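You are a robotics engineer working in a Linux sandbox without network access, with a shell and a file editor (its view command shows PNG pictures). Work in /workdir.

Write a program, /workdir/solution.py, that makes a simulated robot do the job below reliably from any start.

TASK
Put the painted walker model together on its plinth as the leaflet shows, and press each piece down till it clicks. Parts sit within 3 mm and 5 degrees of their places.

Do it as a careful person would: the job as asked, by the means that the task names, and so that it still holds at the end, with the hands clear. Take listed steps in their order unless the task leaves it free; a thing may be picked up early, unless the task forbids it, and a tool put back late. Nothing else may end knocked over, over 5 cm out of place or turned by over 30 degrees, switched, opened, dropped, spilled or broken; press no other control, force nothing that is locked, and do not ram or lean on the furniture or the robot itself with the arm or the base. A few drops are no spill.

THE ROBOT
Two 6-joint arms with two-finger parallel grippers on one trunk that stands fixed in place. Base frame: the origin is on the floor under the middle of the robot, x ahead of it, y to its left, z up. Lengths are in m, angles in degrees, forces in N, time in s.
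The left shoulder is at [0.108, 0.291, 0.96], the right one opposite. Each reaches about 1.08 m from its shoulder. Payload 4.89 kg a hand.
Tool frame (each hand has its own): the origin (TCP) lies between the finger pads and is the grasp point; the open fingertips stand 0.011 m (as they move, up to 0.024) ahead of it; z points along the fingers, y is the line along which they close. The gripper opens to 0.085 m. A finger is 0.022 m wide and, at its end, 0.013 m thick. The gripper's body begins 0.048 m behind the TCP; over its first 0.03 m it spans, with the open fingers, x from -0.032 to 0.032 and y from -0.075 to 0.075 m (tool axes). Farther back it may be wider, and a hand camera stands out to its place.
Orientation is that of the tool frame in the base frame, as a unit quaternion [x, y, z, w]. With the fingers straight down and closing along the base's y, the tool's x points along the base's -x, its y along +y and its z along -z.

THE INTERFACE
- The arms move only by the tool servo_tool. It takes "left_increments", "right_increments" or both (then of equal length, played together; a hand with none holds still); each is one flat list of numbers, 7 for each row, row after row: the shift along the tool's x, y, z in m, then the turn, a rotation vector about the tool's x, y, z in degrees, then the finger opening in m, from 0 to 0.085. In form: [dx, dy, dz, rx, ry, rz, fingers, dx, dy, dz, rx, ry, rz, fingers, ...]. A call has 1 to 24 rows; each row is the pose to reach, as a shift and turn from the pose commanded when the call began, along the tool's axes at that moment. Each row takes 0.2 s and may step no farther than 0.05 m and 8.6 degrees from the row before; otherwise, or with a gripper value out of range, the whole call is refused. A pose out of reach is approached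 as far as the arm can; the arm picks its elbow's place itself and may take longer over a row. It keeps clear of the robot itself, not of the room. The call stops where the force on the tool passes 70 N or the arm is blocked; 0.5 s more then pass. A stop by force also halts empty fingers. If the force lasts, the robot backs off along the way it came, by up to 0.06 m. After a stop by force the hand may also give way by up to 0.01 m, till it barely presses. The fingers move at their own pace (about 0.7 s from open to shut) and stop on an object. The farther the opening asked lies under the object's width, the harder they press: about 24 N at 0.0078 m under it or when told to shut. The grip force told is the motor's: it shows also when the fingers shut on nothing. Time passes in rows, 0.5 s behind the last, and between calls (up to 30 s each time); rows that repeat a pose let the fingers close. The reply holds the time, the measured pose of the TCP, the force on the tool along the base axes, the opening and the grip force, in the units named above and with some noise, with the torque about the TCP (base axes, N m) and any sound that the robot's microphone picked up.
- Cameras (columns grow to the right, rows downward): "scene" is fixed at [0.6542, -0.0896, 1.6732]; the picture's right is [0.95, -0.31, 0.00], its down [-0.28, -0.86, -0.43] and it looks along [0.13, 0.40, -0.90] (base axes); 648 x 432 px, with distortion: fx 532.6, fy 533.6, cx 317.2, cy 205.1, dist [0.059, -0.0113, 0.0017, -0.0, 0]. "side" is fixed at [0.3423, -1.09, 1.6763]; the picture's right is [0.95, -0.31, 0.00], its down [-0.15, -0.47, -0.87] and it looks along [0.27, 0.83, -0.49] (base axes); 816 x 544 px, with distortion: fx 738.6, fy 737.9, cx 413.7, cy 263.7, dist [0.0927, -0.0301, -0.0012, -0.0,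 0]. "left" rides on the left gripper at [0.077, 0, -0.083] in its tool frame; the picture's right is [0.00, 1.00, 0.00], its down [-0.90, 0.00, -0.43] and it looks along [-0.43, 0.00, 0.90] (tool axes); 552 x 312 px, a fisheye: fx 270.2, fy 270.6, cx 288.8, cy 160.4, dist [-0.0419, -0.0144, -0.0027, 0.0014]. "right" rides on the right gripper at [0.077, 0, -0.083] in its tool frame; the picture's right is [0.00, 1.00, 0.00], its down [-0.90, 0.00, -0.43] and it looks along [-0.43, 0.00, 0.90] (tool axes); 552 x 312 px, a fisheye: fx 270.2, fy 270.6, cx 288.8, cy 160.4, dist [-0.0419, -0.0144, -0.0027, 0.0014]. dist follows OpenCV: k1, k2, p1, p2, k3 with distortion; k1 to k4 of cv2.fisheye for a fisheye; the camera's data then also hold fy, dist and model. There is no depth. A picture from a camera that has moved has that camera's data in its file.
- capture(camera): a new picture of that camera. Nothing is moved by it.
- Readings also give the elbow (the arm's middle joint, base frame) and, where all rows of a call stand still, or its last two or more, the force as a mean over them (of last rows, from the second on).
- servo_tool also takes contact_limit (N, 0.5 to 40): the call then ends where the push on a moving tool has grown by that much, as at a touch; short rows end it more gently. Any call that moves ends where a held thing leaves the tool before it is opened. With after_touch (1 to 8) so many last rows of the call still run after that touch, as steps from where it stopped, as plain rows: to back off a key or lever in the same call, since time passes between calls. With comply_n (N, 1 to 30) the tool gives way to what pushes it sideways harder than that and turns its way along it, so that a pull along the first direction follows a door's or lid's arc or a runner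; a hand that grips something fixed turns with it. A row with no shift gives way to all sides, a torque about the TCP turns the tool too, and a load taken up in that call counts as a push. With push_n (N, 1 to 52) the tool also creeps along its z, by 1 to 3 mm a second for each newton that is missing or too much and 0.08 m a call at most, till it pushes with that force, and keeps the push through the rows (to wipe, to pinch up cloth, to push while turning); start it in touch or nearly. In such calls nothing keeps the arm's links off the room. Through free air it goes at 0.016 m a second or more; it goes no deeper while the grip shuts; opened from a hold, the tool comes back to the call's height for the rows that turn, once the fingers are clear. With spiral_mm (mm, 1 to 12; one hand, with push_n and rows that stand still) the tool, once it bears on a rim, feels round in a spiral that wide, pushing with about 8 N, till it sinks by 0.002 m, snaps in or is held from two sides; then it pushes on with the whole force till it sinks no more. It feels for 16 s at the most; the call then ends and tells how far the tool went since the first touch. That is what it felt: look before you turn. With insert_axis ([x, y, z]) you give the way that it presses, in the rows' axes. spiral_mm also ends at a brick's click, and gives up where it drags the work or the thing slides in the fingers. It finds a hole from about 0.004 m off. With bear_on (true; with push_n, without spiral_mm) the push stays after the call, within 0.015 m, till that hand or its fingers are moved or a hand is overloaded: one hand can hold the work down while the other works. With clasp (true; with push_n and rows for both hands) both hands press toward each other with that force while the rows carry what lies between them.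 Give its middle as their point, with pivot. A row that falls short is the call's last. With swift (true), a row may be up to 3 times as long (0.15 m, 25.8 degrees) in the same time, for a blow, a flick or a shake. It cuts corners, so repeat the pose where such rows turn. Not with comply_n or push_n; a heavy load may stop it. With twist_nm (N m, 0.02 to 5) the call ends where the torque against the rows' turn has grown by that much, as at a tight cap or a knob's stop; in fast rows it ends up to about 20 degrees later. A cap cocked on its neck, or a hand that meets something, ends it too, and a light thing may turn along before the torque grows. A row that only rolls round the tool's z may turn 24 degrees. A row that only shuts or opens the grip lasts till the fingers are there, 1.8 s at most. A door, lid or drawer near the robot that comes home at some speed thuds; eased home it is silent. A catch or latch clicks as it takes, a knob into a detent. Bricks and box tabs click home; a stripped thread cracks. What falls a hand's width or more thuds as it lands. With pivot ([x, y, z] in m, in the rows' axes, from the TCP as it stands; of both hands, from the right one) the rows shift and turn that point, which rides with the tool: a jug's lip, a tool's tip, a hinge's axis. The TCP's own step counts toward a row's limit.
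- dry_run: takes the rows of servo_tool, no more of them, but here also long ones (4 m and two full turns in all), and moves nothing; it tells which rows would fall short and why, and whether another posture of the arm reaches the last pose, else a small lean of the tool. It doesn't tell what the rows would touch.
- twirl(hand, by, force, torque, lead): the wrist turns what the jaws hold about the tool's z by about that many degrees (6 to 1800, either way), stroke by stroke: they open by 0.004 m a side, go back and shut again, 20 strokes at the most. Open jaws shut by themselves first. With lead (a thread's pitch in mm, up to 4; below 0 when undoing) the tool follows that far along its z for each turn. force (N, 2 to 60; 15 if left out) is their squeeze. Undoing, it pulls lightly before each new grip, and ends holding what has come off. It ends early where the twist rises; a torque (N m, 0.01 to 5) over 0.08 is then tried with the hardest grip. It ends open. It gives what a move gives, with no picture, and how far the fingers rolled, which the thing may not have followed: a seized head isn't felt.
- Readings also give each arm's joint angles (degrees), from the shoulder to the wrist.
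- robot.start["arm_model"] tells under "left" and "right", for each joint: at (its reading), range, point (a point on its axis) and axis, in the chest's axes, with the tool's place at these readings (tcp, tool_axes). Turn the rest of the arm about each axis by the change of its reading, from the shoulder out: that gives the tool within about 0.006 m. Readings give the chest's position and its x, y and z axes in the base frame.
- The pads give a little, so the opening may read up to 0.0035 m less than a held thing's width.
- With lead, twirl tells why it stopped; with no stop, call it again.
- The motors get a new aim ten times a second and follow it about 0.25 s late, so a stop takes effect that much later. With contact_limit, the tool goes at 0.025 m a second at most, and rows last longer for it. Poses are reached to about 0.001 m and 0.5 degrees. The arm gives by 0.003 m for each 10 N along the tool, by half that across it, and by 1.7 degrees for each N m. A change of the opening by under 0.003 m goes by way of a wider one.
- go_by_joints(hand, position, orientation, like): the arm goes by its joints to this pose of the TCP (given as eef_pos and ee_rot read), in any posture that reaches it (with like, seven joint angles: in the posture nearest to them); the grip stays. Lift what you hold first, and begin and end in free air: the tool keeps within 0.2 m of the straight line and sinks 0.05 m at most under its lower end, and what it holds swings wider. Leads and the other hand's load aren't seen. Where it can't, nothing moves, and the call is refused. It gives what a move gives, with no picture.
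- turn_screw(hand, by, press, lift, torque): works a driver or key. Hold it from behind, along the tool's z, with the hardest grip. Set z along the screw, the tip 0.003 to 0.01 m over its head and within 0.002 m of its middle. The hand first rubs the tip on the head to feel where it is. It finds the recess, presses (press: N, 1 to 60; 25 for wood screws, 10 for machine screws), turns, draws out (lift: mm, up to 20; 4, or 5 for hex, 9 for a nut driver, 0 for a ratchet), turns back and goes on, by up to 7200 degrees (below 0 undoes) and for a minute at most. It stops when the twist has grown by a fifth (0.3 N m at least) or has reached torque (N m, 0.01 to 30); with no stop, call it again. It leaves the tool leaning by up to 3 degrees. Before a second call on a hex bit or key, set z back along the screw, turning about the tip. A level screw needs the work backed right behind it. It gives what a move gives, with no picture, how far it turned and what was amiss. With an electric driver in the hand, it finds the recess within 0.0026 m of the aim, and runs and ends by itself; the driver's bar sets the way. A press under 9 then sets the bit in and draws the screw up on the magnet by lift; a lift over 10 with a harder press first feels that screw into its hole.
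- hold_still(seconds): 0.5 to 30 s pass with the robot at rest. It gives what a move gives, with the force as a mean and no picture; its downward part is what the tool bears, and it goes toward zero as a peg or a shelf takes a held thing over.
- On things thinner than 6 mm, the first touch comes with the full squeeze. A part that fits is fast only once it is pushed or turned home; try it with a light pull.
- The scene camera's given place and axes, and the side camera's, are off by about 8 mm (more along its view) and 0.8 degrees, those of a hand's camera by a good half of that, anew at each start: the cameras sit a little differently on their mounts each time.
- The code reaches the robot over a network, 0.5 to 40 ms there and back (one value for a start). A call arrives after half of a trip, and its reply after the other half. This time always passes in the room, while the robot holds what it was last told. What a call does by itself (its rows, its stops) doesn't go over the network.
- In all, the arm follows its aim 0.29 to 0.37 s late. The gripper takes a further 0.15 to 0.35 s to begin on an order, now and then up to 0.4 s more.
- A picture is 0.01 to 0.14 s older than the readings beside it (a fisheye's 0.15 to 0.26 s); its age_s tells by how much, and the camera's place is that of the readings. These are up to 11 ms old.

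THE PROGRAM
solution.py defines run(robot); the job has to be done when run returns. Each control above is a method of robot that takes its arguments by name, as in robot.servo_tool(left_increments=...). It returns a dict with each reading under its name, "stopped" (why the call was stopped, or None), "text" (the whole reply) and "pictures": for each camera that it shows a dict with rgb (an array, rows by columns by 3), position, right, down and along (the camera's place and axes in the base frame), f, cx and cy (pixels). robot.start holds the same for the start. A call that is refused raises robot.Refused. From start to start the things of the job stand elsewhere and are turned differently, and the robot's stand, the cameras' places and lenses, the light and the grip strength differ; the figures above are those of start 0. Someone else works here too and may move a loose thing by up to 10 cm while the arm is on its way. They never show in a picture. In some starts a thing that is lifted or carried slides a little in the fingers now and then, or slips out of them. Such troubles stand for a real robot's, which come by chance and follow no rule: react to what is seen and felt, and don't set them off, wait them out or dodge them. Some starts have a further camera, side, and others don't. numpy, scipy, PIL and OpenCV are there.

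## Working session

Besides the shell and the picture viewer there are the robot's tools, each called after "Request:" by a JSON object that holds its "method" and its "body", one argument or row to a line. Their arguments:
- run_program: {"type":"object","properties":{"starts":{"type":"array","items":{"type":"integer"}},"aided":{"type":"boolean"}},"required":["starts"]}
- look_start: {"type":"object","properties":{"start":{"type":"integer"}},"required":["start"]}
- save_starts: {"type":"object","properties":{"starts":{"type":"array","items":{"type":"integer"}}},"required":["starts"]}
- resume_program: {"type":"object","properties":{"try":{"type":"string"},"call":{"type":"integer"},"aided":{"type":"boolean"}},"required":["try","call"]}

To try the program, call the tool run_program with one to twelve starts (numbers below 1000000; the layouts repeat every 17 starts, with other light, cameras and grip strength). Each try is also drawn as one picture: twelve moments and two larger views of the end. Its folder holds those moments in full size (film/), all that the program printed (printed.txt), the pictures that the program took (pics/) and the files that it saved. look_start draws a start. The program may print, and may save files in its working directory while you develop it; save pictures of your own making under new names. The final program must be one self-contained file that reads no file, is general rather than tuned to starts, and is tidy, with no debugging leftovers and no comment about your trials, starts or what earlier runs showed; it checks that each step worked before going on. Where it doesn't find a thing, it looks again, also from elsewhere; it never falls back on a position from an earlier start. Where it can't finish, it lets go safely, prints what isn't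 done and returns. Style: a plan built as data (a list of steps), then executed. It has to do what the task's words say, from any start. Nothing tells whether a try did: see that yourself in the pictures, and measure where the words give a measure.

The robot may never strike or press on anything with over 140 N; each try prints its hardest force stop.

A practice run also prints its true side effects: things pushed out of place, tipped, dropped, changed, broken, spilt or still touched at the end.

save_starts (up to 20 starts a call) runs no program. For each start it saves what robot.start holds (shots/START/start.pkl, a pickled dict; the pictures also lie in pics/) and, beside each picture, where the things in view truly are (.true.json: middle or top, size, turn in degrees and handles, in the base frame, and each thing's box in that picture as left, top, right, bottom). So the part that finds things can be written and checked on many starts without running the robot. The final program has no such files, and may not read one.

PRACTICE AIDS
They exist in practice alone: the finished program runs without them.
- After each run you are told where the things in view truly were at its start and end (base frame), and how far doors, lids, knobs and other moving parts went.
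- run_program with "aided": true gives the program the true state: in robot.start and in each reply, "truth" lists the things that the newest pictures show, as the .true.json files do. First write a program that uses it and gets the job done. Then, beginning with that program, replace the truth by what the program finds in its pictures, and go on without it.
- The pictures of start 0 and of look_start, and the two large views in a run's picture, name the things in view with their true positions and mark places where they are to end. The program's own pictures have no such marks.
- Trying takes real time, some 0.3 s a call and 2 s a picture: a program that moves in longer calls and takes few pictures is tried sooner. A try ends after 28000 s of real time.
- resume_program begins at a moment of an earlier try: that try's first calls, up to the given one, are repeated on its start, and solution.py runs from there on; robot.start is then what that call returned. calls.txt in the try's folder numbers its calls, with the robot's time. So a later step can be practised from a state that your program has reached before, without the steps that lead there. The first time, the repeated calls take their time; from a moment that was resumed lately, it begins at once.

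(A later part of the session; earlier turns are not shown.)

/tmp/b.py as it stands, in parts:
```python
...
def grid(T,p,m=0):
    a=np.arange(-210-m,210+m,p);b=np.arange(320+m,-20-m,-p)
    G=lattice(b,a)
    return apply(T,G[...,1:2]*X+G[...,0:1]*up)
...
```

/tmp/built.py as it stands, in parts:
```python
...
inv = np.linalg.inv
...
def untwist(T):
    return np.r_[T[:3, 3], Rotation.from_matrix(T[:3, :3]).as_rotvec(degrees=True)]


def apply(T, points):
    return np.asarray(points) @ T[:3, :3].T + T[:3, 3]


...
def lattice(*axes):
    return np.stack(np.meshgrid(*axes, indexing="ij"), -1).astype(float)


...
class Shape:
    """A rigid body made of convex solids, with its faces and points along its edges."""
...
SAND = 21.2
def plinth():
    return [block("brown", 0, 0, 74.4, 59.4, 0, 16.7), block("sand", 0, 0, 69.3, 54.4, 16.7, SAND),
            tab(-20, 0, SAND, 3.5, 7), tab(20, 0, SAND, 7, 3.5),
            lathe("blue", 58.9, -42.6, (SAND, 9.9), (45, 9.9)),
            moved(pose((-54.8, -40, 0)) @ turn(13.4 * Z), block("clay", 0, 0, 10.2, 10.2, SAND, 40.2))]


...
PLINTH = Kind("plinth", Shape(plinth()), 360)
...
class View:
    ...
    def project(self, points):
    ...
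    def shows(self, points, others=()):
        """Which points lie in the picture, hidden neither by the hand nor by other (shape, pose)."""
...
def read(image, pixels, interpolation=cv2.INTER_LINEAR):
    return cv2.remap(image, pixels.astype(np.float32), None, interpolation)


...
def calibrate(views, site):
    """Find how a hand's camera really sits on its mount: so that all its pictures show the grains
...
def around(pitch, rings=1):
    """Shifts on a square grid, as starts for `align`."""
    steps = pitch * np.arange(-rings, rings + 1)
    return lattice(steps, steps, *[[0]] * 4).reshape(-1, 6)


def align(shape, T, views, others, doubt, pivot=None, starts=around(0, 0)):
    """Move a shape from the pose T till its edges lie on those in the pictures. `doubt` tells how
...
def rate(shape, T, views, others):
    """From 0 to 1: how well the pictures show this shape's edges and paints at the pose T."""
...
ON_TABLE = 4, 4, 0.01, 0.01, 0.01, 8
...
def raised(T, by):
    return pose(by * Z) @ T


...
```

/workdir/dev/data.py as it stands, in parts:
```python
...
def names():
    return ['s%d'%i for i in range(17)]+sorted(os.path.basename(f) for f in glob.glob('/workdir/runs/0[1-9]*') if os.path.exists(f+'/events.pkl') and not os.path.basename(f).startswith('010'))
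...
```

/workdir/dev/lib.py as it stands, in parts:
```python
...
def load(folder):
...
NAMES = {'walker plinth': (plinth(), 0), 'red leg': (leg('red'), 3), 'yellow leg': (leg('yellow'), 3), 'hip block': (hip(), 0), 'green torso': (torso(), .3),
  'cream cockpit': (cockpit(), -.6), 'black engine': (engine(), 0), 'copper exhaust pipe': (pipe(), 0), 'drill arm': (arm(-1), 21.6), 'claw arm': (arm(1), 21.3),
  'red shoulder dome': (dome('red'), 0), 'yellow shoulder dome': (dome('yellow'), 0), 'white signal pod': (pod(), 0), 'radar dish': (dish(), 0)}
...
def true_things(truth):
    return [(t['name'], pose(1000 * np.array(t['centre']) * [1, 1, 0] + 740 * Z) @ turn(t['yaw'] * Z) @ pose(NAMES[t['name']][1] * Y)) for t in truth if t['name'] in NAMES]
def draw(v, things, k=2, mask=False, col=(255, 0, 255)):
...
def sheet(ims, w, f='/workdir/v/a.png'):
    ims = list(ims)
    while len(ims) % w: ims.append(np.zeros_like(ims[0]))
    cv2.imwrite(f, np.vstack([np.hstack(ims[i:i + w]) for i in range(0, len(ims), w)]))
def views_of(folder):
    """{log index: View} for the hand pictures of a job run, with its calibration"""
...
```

View /workdir/v/a.png

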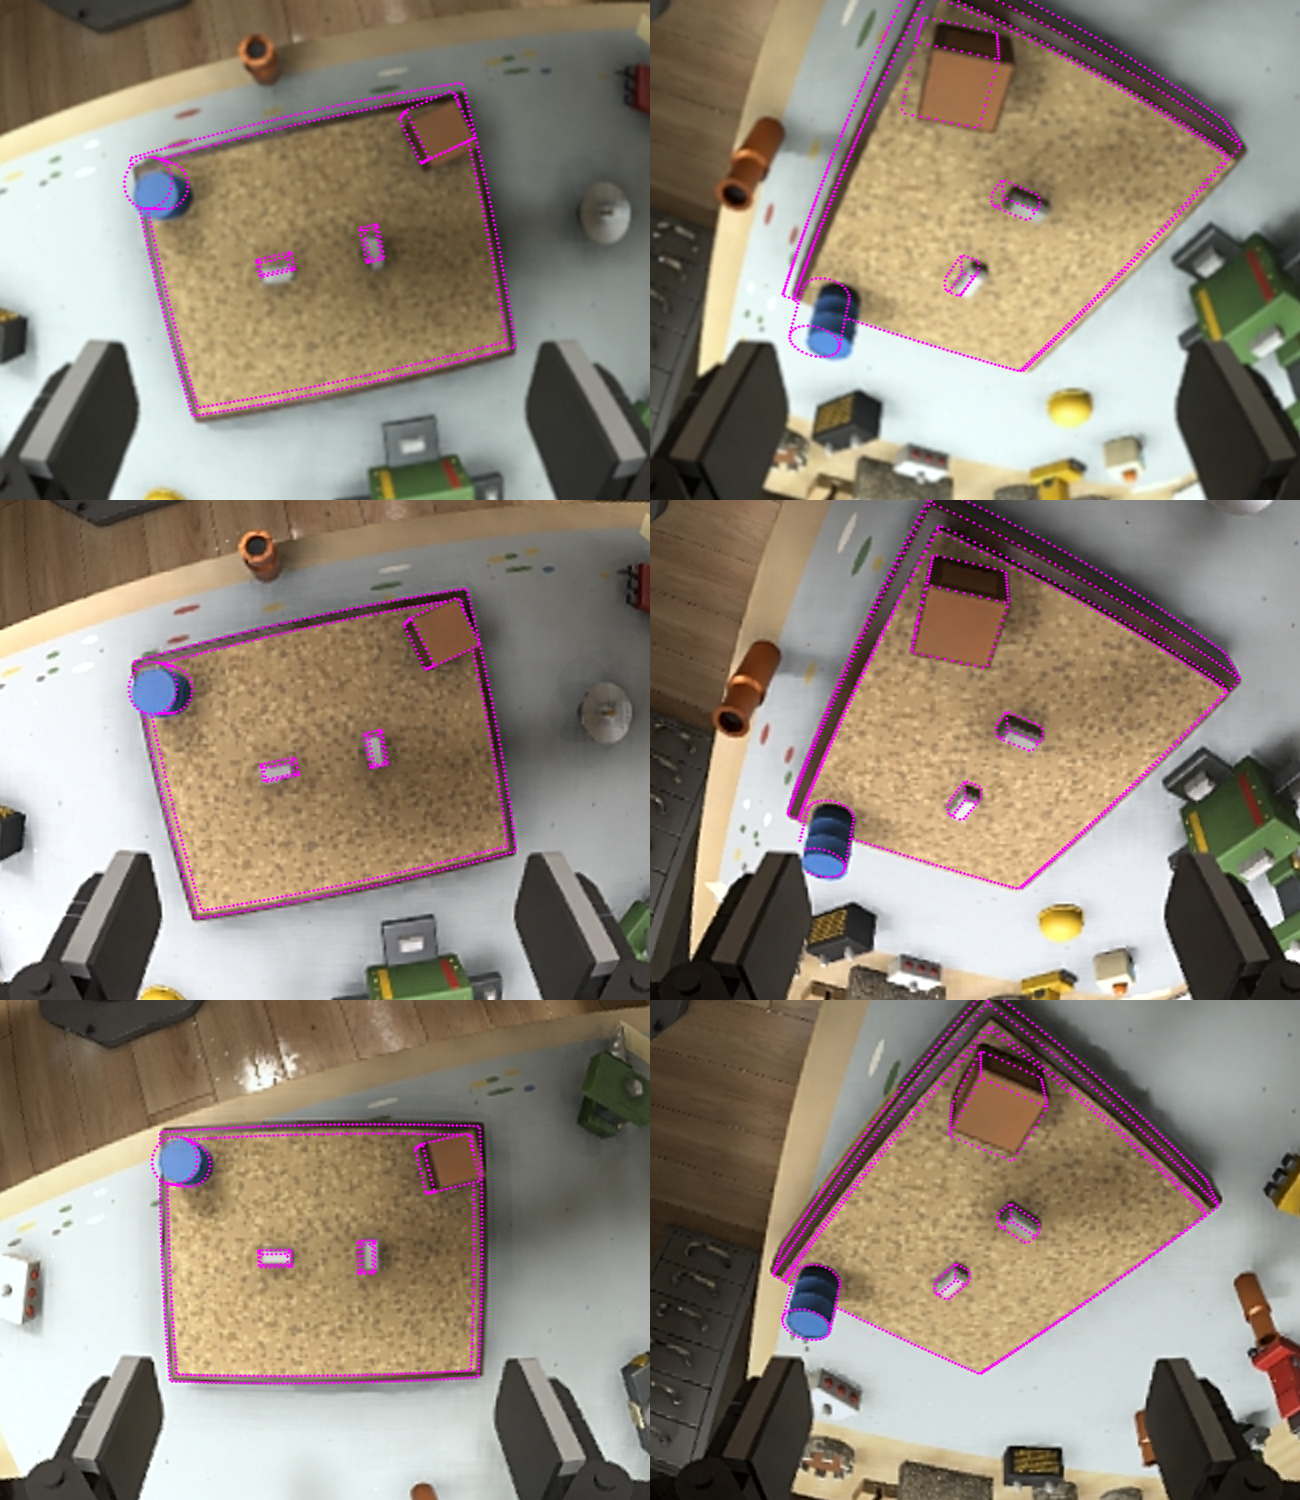

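```bash
cd /workdir/dev; cat > t_cal.py <<'EOF'
from data import *
for f in sorted(glob.glob('/workdir/runs/01[123]*/events.pkl')):
    folder=os.path.dirname(f)
    log,E,get=views_of(folder)
    d=[d for w,i,d in E if w=='calibrated'][0];P=d['plinth'];T=true_things(log[0][2]['truth'])[0][1]
    last=[d for w,i,d in E if w=='model']
    print(folder[-11:],d['side'][0],'err',(P-T)[:3,3].round(1),'yaw %.1f'%untwist(inv(T)@P)[5],'corr',d['correction'].round(1),'model ratings',np.percentile([m['rating'] for m in last],[0,25,50,75]) if last else '')
EOF
OMP_NUM_THREADS=1 timeout 500 python3 t_cal.py
```

```text
/011_start0 l err [-0.5 -0.3  1. ] yaw 0.5 corr [ 3.7 -0.5  7.1 -0.7 -0.2  0.4 -7.9] model ratings 
011_start11 l err [-0.6  0.2  0.9] yaw 0.2 corr [ 3.1 -1.3 -1.3 -0.  -0.3 -0.1  0.1] model ratings 
011_start13 r err [-0.5  0.1  0.8] yaw -0.0 corr [ 1.5  0.6 -9.7 -0.3  0.2  0.5  8.8] model ratings 
/011_start2 l err [-3.8 -0.   0.8] yaw 0.0 corr [ -0.1   4.6  10.4  -0.3  -0.3  -0.1 -11. ] model ratings 
012_start21 l err [-0.7  0.1  0.5] yaw 0.8 corr [ 0.6  1.7  5.8 -0.3 -0.1 -0.1 -7.8] model ratings [0.15 0.57 0.61 0.66]
012_start22 l err [-0.1  0.   0.8] yaw -0.4 corr [  3.9   1.2  10.6  -0.3  -0.2   0.5 -11. ] model ratings [0.49 0.57 0.64 0.69]
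012_start24 l err [-0.1 -0.2  0.9] yaw -0.4 corr [-2.5  0.2  7.4  0.3  0.  -0.1 -9.2] model ratings [0.52 0.59 0.62 0.67]
012_start25 l err [-0.5 -0.2  0.7] yaw 0.4 corr [-0.3  0.9  2.4 -0.5  0.2 -0.3 -3.7] model ratings [0.47 0.59 0.62 0.67]
012_start26 l err [-0.5  1.1  0.8] yaw 0.3 corr [ 0.1  1.5 -1.  -0.1  0.5 -0.3 -1.5] model ratings [0.5  0.56 0.62 0.66]
012_start27 l err [-0.5  0.3  1.1] yaw 0.9 corr [-1.7 -1.1  7.7 -0.5 -0.2 -0.2 -2.6] model ratings [0.   0.51 0.57 0.62]
012_start29 l err [-0.1  0.7  1. ] yaw 0.5 corr [ 3.7  1.8 -6.9  0.2 -0.1 -0.4 -0.4] model ratings [0.52 0.6  0.63 0.67]
012_start30 r err [-0.4  0.2  1.2] yaw -0.4 corr [-3.8  0.5  1.2  0.5 -0.1  0.2 -1.9] model ratings [0.53 0.61 0.65 0.69]
013_start29 l err [-0.1  0.4  0.6] yaw 0.6 corr [ 3.4  1.1 -5.   0.1 -0.  -0.5  5.2] model ratings [0.53 0.58 0.65 0.69]
013_start34 l err [-0.7 -0.4  1.1] yaw 0.5 corr [-1.1  0.2 -3.  -0.  -0.1  0.5  1.8] model ratings [0.52 0.62 0.64 0.7 ]
013_start35 l err [ 0.2 -0.3  0.7] yaw 0.1 corr [ 2.8 -3.3  2.1  0.1  0.4  0.1 -1.5] model ratings [0.52 0.59 0.64 0.7 ]
013_start36 l err [-0.5  0.6  0.8] yaw 0.3 corr [-3.9 -0.3 -3.1 -0.5  0.2 -0.4  0. ] model ratings [0.52 0.59 0.62 0.66]
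013_start37 l err [ 0.2 -0.2  0.6] yaw -0.3 corr [ 6.5 -1.  -6.  -0.3 -0.1  0.3  6.6] model ratings [0.54 0.59 0.61 0.65]
013_start40 l err [-0.3 -0.2  0.5] yaw 0.3 corr [ 5.6  4.6 -3.9 -0.4  0.3  0.4  4.9] model ratings 
013_start45 l err [-0.5 -0.1  1.1] yaw 0.1 corr [-1.7  0.8 -3.6 -0.1  0.1  0.3  1.9] model ratings [0.55 0.62 0.66 0.72]
013_start48 l err [ 0.2 -0.5  1. ] yaw 0.2 corr [ 1.   2.   4.5 -0.2  0.1 -0.1 -5.4] model ratings [0.54 0.62 0.65 0.7 ]
013_start49 l err [ 0.5 -1.9  0.5] yaw 0.1 corr [ -0.3  -2.2 -12.1  -0.6   0.   -0.3  -7.3] model ratings [0.5  0.58 0.63 0.68]
013_start50 l err [0.2 0.6 0.9] yaw -0.1 corr [-0.4 -3.5 -2.6 -0.   0.3  0.3  0.3] model ratings [0.52 0.61 0.65 0.69]
```

```bash
cd /workdir/dev; cat > t_cal2.py <<'EOF'
from data import *
ims=[]
for name in ('013_start49','013_start36','012_start26'):
    log,E,get=views_of('/workdir/runs/'+name)
    i0,d0=[(i,d) for w,i,d in E if w=='plinth'][-1]
    caps=[i for i,(n,kw,o) in enumerate(log) if n=='capture' and i>i0][:7]
    V=[get(i) for i in caps];P=[d for w,i,d in E if w=='calibrated'][0]['plinth']
    T=true_things(log[0][2]['truth'])[0][1]
    print(name,'rating',rate(PLINTH.shape,P,V,[]))
    for k in range(3):
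        c=calibrate(V,P if k==0 else Q)
        Q=align(PLINTH.shape,raised(P if k==0 else Q,c[6]),V,[],ON_TABLE,starts=around(2,2))
        print('  corr',c,'err',(Q-T)[:3,3],'rating %.2f'%rate(PLINTH.shape,Q,V,[]))
    print([ (Q-align(PLINTH.shape,Q,[v],[],ON_TABLE,starts=around(2)))[:2,3].round(1) for v in V])
    if name=='013_start49':
        for v in V[:6]: ims.append(draw(v,[(PLINTH.shape,Q)],2)[60:560,250:900])
sheet(ims,2)
EOF
OMP_NUM_THREADS=1 timeout 500 python3 t_cal2.py
```

```text
013_start49 rating 0.6427482122973892
  corr [ -0.27  -2.29 -12.06  -0.61   0.02  -0.33  -0.01] err [-0.55  0.72  0.54] rating 0.70
  corr [ -0.25  -2.26 -12.09  -0.6    0.01  -0.34  -0.02] err [-0.64  0.8   0.52] rating 0.70
  corr [ -0.24  -2.26 -12.1   -0.6    0.01  -0.35  -0.01] err [-0.69  0.82  0.51] rating 0.70
[array([-0.1, -0.3]), array([-2. ,  1.2]), array([-1.5,  1.1]), array([-0.5, -0.2]), array([0.9, 2. ]), array([-0.1, -0. ]), array([-1.,  1.])]
013_start36 rating 0.7058844114816138
  corr [-3.9  -0.29 -3.16 -0.53  0.21 -0.41 -0.  ] err [-0.54  0.58  0.78] rating 0.71
  corr [-3.9  -0.29 -3.16 -0.53  0.21 -0.42 -0.01] err [-0.55  0.58  0.77] rating 0.71
  corr [-3.9  -0.29 -3.16 -0.53  0.21 -0.42 -0.01] err [-0.55  0.58  0.77] rating 0.71
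[array([ 0. , -0.2]), array([0.1, 0.9]), array([-0.5,  0.4]), array([-0.2, -0.3]), array([0.4, 1.8]), array([-0.1,  0.3]), array([-1. ,  0.9])]
012_start26 rating 0.731850191605072
  corr [ 0.06  1.5  -1.1  -0.09  0.5  -0.28 -0.01] err [-0.48  1.24  0.81] rating 0.73
  corr [ 0.06  1.49 -1.11 -0.09  0.5  -0.28 -0.  ] err [-0.48  1.26  0.81] rating 0.73
  corr [ 0.06  1.49 -1.12 -0.09  0.5  -0.28 -0.  ] err [-0.48  1.27  0.81] rating 0.73
[array([-0.6, -0.2]), array([0.1, 0.7]), array([-0.9,  0.3]), array([0.1, 0.1]), array([0.3, 0. ]), array([-0.6, -0.1]), array([-0.7,  1.8])]
```

View /workdir/v/a.png

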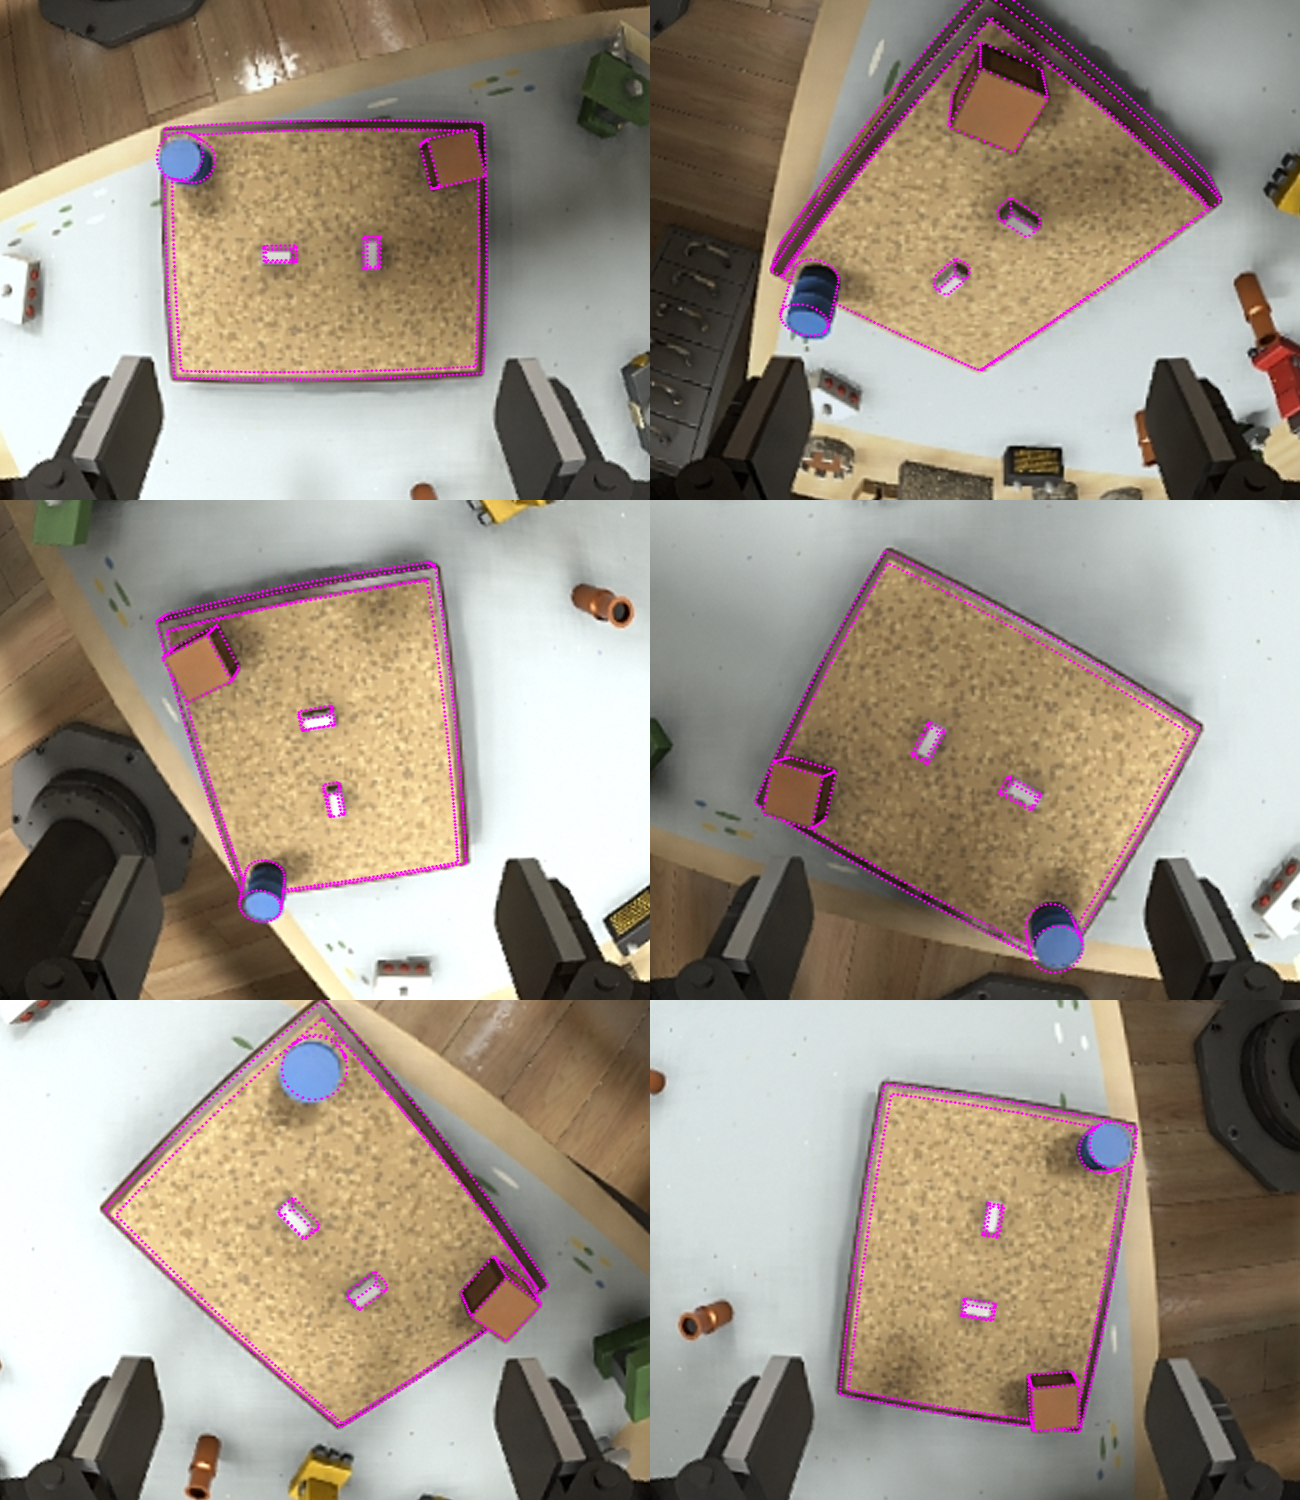

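```bash
cd /workdir/dev; cat > t_size.py <<'EOF'
from data import *
rows={}
for st in range(17):
    s0=load(f'/workdir/runs/{"008" if st < 12 else "009"}_start{st}')[0][2]
    if st==0: print(s0['truth'][0], [t['name'] for t in s0['truth']])
    for t in s0['truth']:
        if t['name'] in NAMES: rows.setdefault(t['name'],{})[st]=tuple((1000*np.array(t['size'])).round(1))
for n,r in rows.items(): print(n,Counter(r.values()).most_common(6))
print({k:v for k,v in rows['walker plinth'].items()})
EOF
OMP_NUM_THREADS=1 timeout 500 python3 t_size.py | sed 's/np.float64//g' | cut -c1-700
```

```text
{'name': 'walker plinth', 'centre': [0.717, 0.225, 0.763], 'size': [0.15, 0.12, 0.047], 'yaw': -89.0, 'tilt': 0, 'foot_top_z': [0.74, 0.787]} ['walker plinth', 'red leg', 'yellow leg', 'hip block', 'green torso', 'cream cockpit', 'black engine', 'copper exhaust pipe', 'copper exhaust pipe', 'drill arm', 'red shoulder dome', 'claw arm', 'yellow shoulder dome', 'white signal pod', 'radar dish', 'round battlement']
walker plinth [(((150.0), (120.0), (47.0)), 17)]
red leg [(((24.0), (35.0), (65.0)), 17)]
yellow leg [(((24.0), (35.0), (65.0)), 17)]
hip block [(((60.0), (22.0), (25.0)), 17)]
green torso [(((82.0), (79.0), (45.0)), 17)]
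cream cockpit [(((25.0), (25.0), (32.0)), 17)]
black engine [(((42.0), (21.0), (33.0)), 17)]
copper exhaust pipe [(((14.0), (14.0), (38.0)), 17)]
drill arm [(((37.0), (67.0), (59.0)), 17)]
red shoulder dome [(((28.0), (28.0), (16.0)), 17)]
claw arm [(((38.0), (65.0), (59.0)), 17)]
yellow shoulder dome [(((28.0), (28.0), (16.0)), 17)]
white signal pod [(((34.0), (22.0), (23.0)), 17)]
radar dish [(((28.0), (28.0), (20.0)), 17)]
{0: ((150.0), (120.0), (47.0)), 1: ((150.0), (120.0), (47.0)), 2: ((150.0), (120.0), (47.0)), 3: ((150.0), (120.0), (47.0)), 4: ((150.0), (120.0), (47.0)), 5: ((150.0), (120.0), (47.0)), 6: ((150.0), (120.0), (47.0)), 7: ((150.0), (120.0), (47.0)), 8: ((150.0), (120.0), (47.0)), 9: ((150.0), (120.0), (47.0)), 10: ((150.0), (120.0), (47.0)), 11: ((150.0), (120.0), (47.0)), 12: ((150.0), (120.0), (47.0)), 13: ((150.0), (120.0), (47.0)), 14: ((150.0), (120.0), (47.0)), 15: ((150.0), (120.0), (47.0)), 16: ((150.0), (120.0), (47.0))}
```

```bash
cd /workdir/dev; cat > t_cal3.py <<'EOF'
from data import *
ims=[]
for name in ('013_start49','013_start36','013_start48'):
    log,E,get=views_of('/workdir/runs/'+name)
    i0,d0=[(i,d) for w,i,d in E if w=='plinth'][-1]
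    caps=[i for i,(n,kw,o) in enumerate(log) if n=='capture' and i>i0][:7]
    V=[get(i) for i in caps];P=[d for w,i,d in E if w=='calibrated'][0]['plinth']
    Q=align(PLINTH.shape,P,V,[],ON_TABLE,starts=around(2,2))
    g=lattice(np.arange(-85,85,.25),np.arange(-70,70,.25),[0])[:,:,0]
    for z in (SAND,):
        im=np.median([read(v.rgb,v.project(apply(Q,g+z*Z)),cv2.INTER_CUBIC) for v in (V[0],V[3],V[5])],0).astype(np.uint8)[...,::-1].transpose(1,0,2).copy()
        for hx,hy,c in((69.3,54.4,(255,0,255)),(74.4,59.4,(0,255,0))): cv2.rectangle(im,(round((85-hx)*4),round((70-hy)*4)),(round((85+hx)*4),round((70+hy)*4)),c,1)
        ims.append(im)
        ims.append(read(V[5].rgb,V[5].project(apply(Q,g+z*Z)),cv2.INTER_CUBIC)[...,::-1].transpose(1,0,2).copy())
sheet(ims,2)
EOF
OMP_NUM_THREADS=1 timeout 500 python3 t_cal3.py
```

```text
(no output)
```

View /workdir/v/a.png

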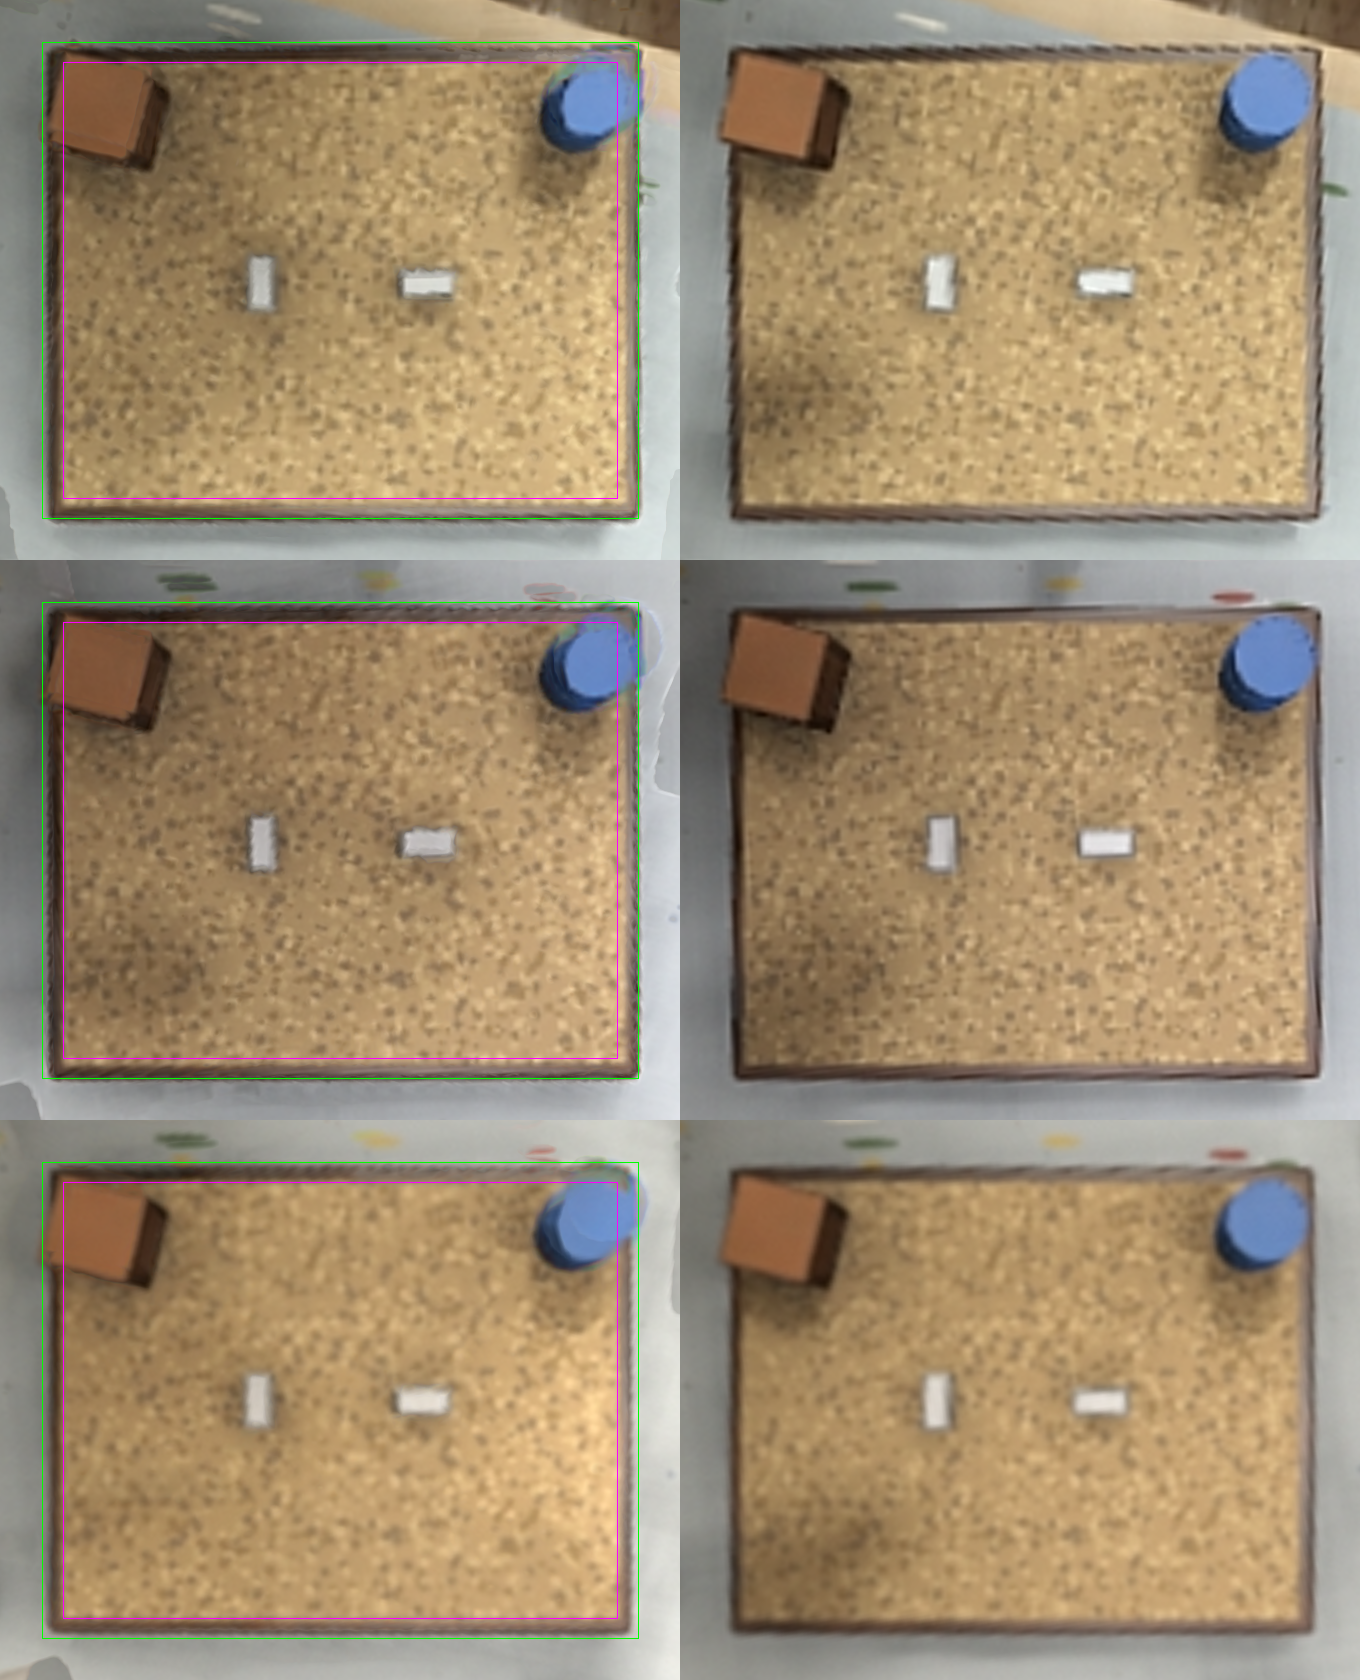

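```bash
cd /workdir/dev; cat > t_cal4.py <<'EOF'
from data import *
import matplotlib; matplotlib.use('Agg'); import matplotlib.pyplot as plt
fig,ax=plt.subplots(4,4,figsize=(18,13))
STUDS=Shape(plinth()[2:4])
for r,name in enumerate(('013_start49','013_start36','013_start48','013_start45')):
    log,E,get=views_of('/workdir/runs/'+name)
    i0,d0=[(i,d) for w,i,d in E if w=='plinth'][-1]
    caps=[i for i,(n,kw,o) in enumerate(log) if n=='capture' and i>i0][:7]
    V=[get(i) for i in caps];P=[d for w,i,d in E if w=='calibrated'][0]['plinth']
    Q=align(PLINTH.shape,P,V,[],ON_TABLE,starts=around(2,2))
    Q2=align(STUDS,Q,V,[],(3,3,.01,.01,.01,.01));print(name,(inv(Q)@Q2)[:3,3]);Q=Q2
    for c,(n,t,h) in enumerate(((X,Y,75),(-X,Y,75),(Y,X,60),(-Y,X,60))):
        s=np.arange(-12,10,.1)
        for v in V:
            pts=apply(Q,(h+s)[:,None,None]*n+np.arange(-15,15,.5)[None,:,None]*t+SAND*Z)
            e=apply(inv(Q),v.eye);sl=(e@n-h)/(e[2]-SAND)
            if v.shows(pts[120,30][None])[0]: ax[r,c].plot(s,read(v.rgb.astype(np.float32),v.project(pts),cv2.INTER_CUBIC).mean((1,2)),label='%.2f'%sl)
        ax[r,c].legend(fontsize=7);ax[r,c].grid();ax[r,c].set_xticks(range(-12,11,2))
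plt.tight_layout();plt.savefig('/workdir/v/a.png',dpi=85)
EOF
OMP_NUM_THREADS=1 timeout 500 python3 t_cal4.py
```

```text
Traceback (most recent call last):
  File "/workdir/dev/t_cal4.py", line 2, in <module>
    import matplotlib; matplotlib.use('Agg'); import matplotlib.pyplot as plt
    ^^^^^^^^^^^^^^^^^
ModuleNotFoundError: No module named 'matplotlib'
```

View /workdir/v/a.png

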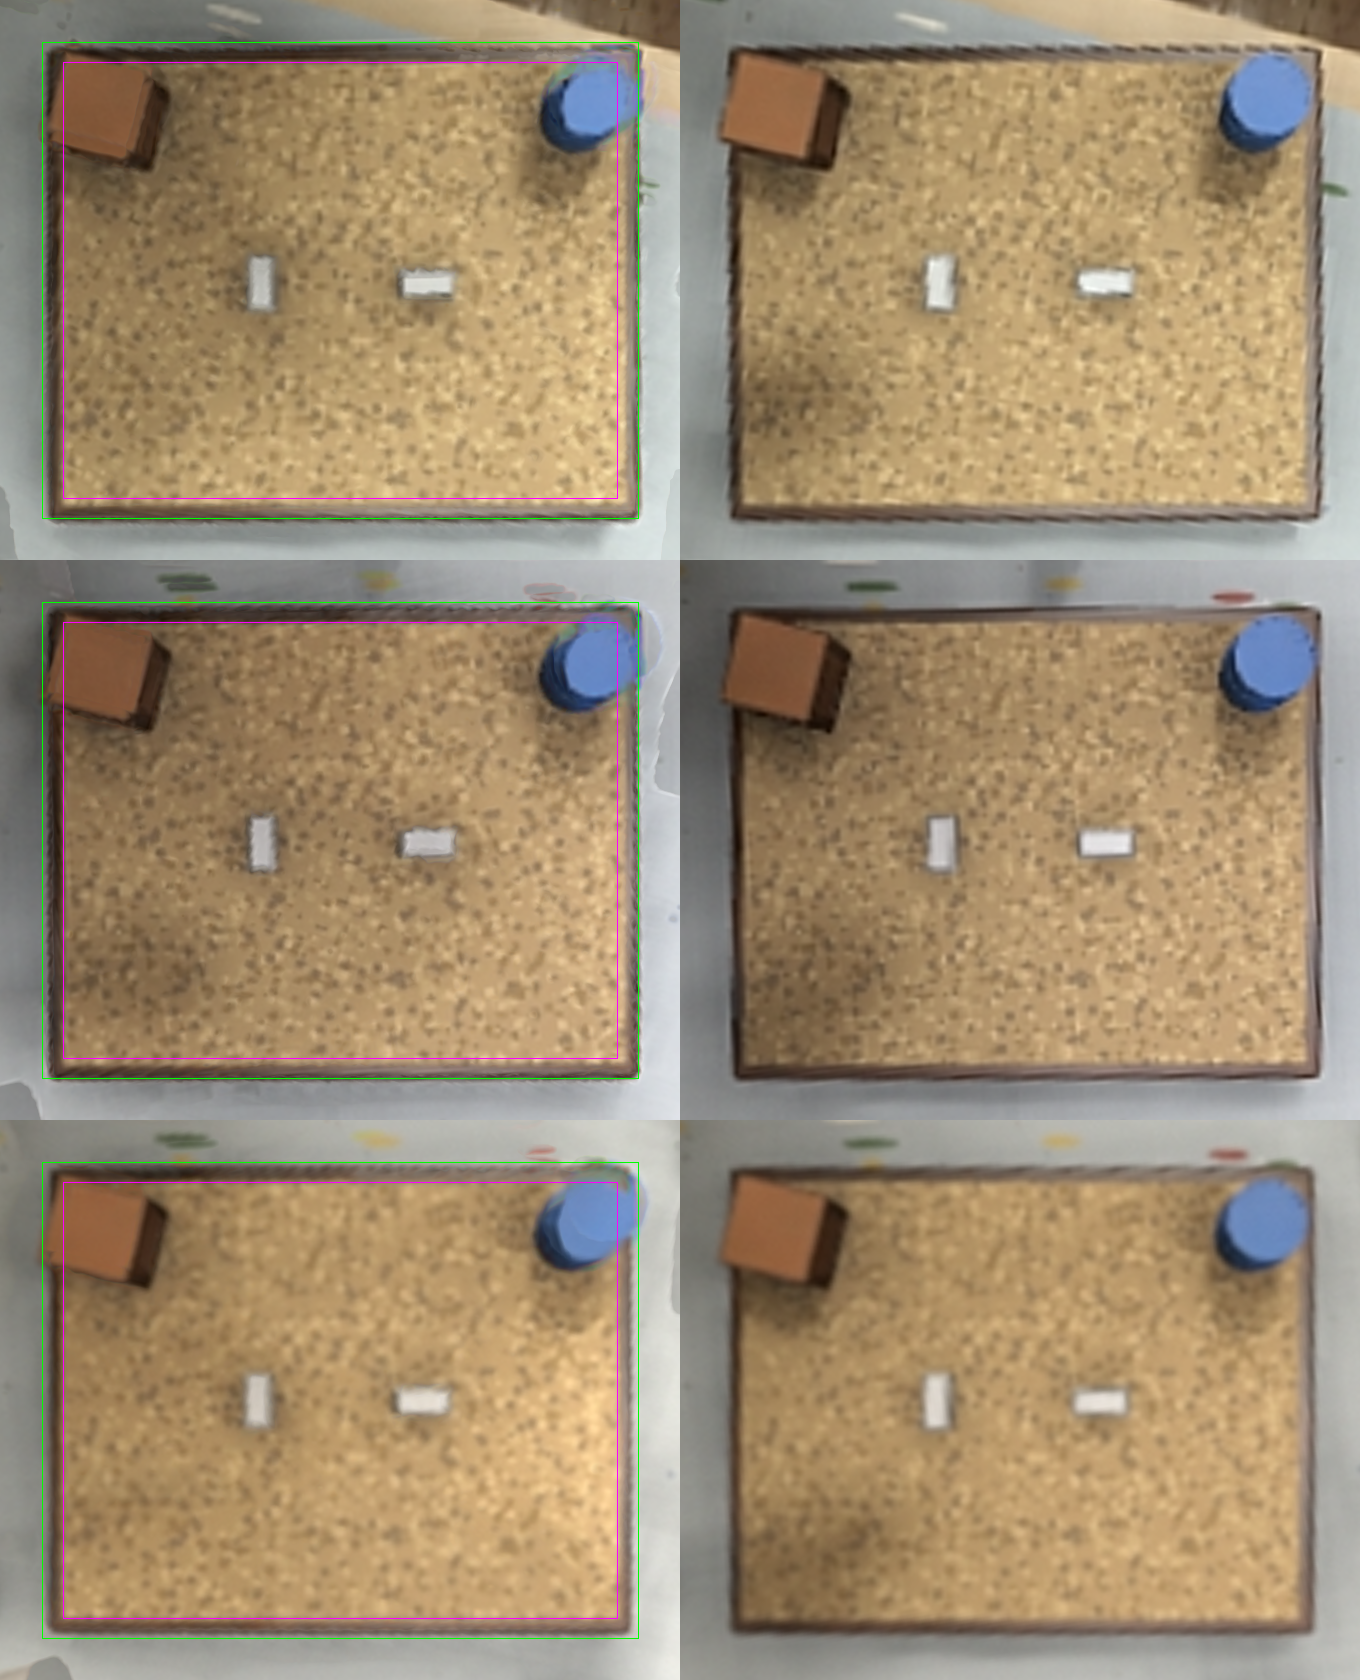

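```bash
cd /workdir/dev; cat > t_cal5.py <<'EOF'
from data import *
g=lattice(np.arange(-64,64,.5),np.arange(-28,50,.5),[0])[:,:,0]
def tour(name):
    log,E,get=views_of('/workdir/runs/'+name)
    i0,d0=[(i,d) for w,i,d in E if w=='plinth'][-1]
    caps=[i for i,(n,kw,o) in enumerate(log) if n=='capture' and i>i0][:13]
    d=[d for w,i,d in E if w=='calibrated'][0]
    return [get(i) for i in caps],d['plinth'],d['correction'],log
def tex(v,Q):
    a=read(v.smooth,v.project(apply(Q,g+SAND*Z)),cv2.INTER_CUBIC).mean(2);return np.clip(cv2.GaussianBlur(a,(0,0),1.3)-cv2.GaussianBlur(a,(0,0),4),-12,12)
def scale(ref,t):
    best=None
    W=np.eye(2,3,dtype=np.float32);s=cv2.phaseCorrelate(ref,t)[0];W[:,2]=s
    cc,W=cv2.findTransformECC(ref,t,W,cv2.MOTION_AFFINE,(3,200,1e-6),None,3);return cc,100*(np.sqrt(np.linalg.det(W[:,:2]))-1)
NM=[n for n in names() if n[0]=='0' and 'start40' not in n and not n.startswith('014')]
if __name__=='__main__':
    ref=None
    for name in NM:
        V,Q,c,log=tour(name);T=np.mean([tex(v,Q) for v in V[:7]],0)
        if ref is None: ref=T
        sharp=np.mean([np.abs(cv2.Laplacian(v.rgb.mean(2),-1)).mean() for v in V[:7]])
        try: r='%.2f scale %+.2f%%'%scale(ref,T)
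        except Exception as e: r='fail'
        print(name,r,'z %.1f'%c[2],'level %.1f'%(Q[2,3]-740),'sharp %.1f'%sharp,V[0].focal.round(1),V[0].dist[:2])
EOF
OMP_NUM_THREADS=1 timeout 500 python3 t_cal5.py
```

```text
011_start0 1.00 scale +0.00% z 7.1 level 1.0 sharp 6.1 [270.2 270.6] [-0.04 -0.01]
011_start11 0.99 scale -0.15% z -1.3 level 0.9 sharp 8.8 [270.2 270.6] [-0.04 -0.01]
011_start13 0.97 scale -0.18% z -9.7 level 0.8 sharp 10.7 [270.2 270.6] [-0.04 -0.01]
011_start2 0.99 scale -0.15% z 10.4 level 0.8 sharp 5.9 [270.2 270.6] [-0.04 -0.01]
012_start21 0.98 scale +0.43% z 5.8 level 0.5 sharp 8.9 [270.2 270.6] [-0.04 -0.01]
012_start22 0.99 scale -0.41% z 10.6 level 0.8 sharp 7.1 [270.2 270.6] [-0.04 -0.01]
012_start24 0.99 scale +0.18% z 7.4 level 0.9 sharp 6.9 [270.2 270.6] [-0.04 -0.01]
012_start25 0.98 scale +0.16% z 2.4 level 0.7 sharp 8.1 [270.2 270.6] [-0.04 -0.01]
012_start26 0.99 scale +0.55% z -1.0 level 0.8 sharp 6.7 [270.2 270.6] [-0.04 -0.01]
012_start27 0.99 scale -0.77% z 7.7 level 1.1 sharp 5.9 [270.2 270.6] [-0.04 -0.01]
012_start29 0.99 scale -0.04% z -6.9 level 1.0 sharp 5.8 [270.2 270.6] [-0.04 -0.01]
012_start30 0.97 scale -0.35% z 1.2 level 1.2 sharp 6.0 [270.2 270.6] [-0.04 -0.01]
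013_start29 0.99 scale -0.82% z -5.0 level 0.6 sharp 5.8 [270.2 270.6] [-0.04 -0.01]
013_start34 0.99 scale -0.29% z -3.0 level 1.1 sharp 7.3 [270.2 270.6] [-0.04 -0.01]
013_start35 0.99 scale -1.16% z 2.1 level 0.7 sharp 7.3 [270.2 270.6] [-0.04 -0.01]
013_start36 0.98 scale +1.08% z -3.1 level 0.8 sharp 11.8 [270.2 270.6] [-0.04 -0.01]
013_start37 0.97 scale -1.11% z -6.0 level 0.6 sharp 5.1 [270.2 270.6] [-0.04 -0.01]
013_start45 0.99 scale +0.13% z -3.6 level 1.1 sharp 5.6 [270.2 270.6] [-0.04 -0.01]
013_start48 0.99 scale -0.04% z 4.5 level 1.0 sharp 6.3 [270.2 270.6] [-0.04 -0.01]
013_start49 0.97 scale +1.20% z -12.1 level 0.5 sharp 12.0 [270.2 270.6] [-0.04 -0.01]
013_start50 0.99 scale +0.30% z -2.6 level 0.9 sharp 9.7 [270.2 270.6] [-0.04 -0.01]
```

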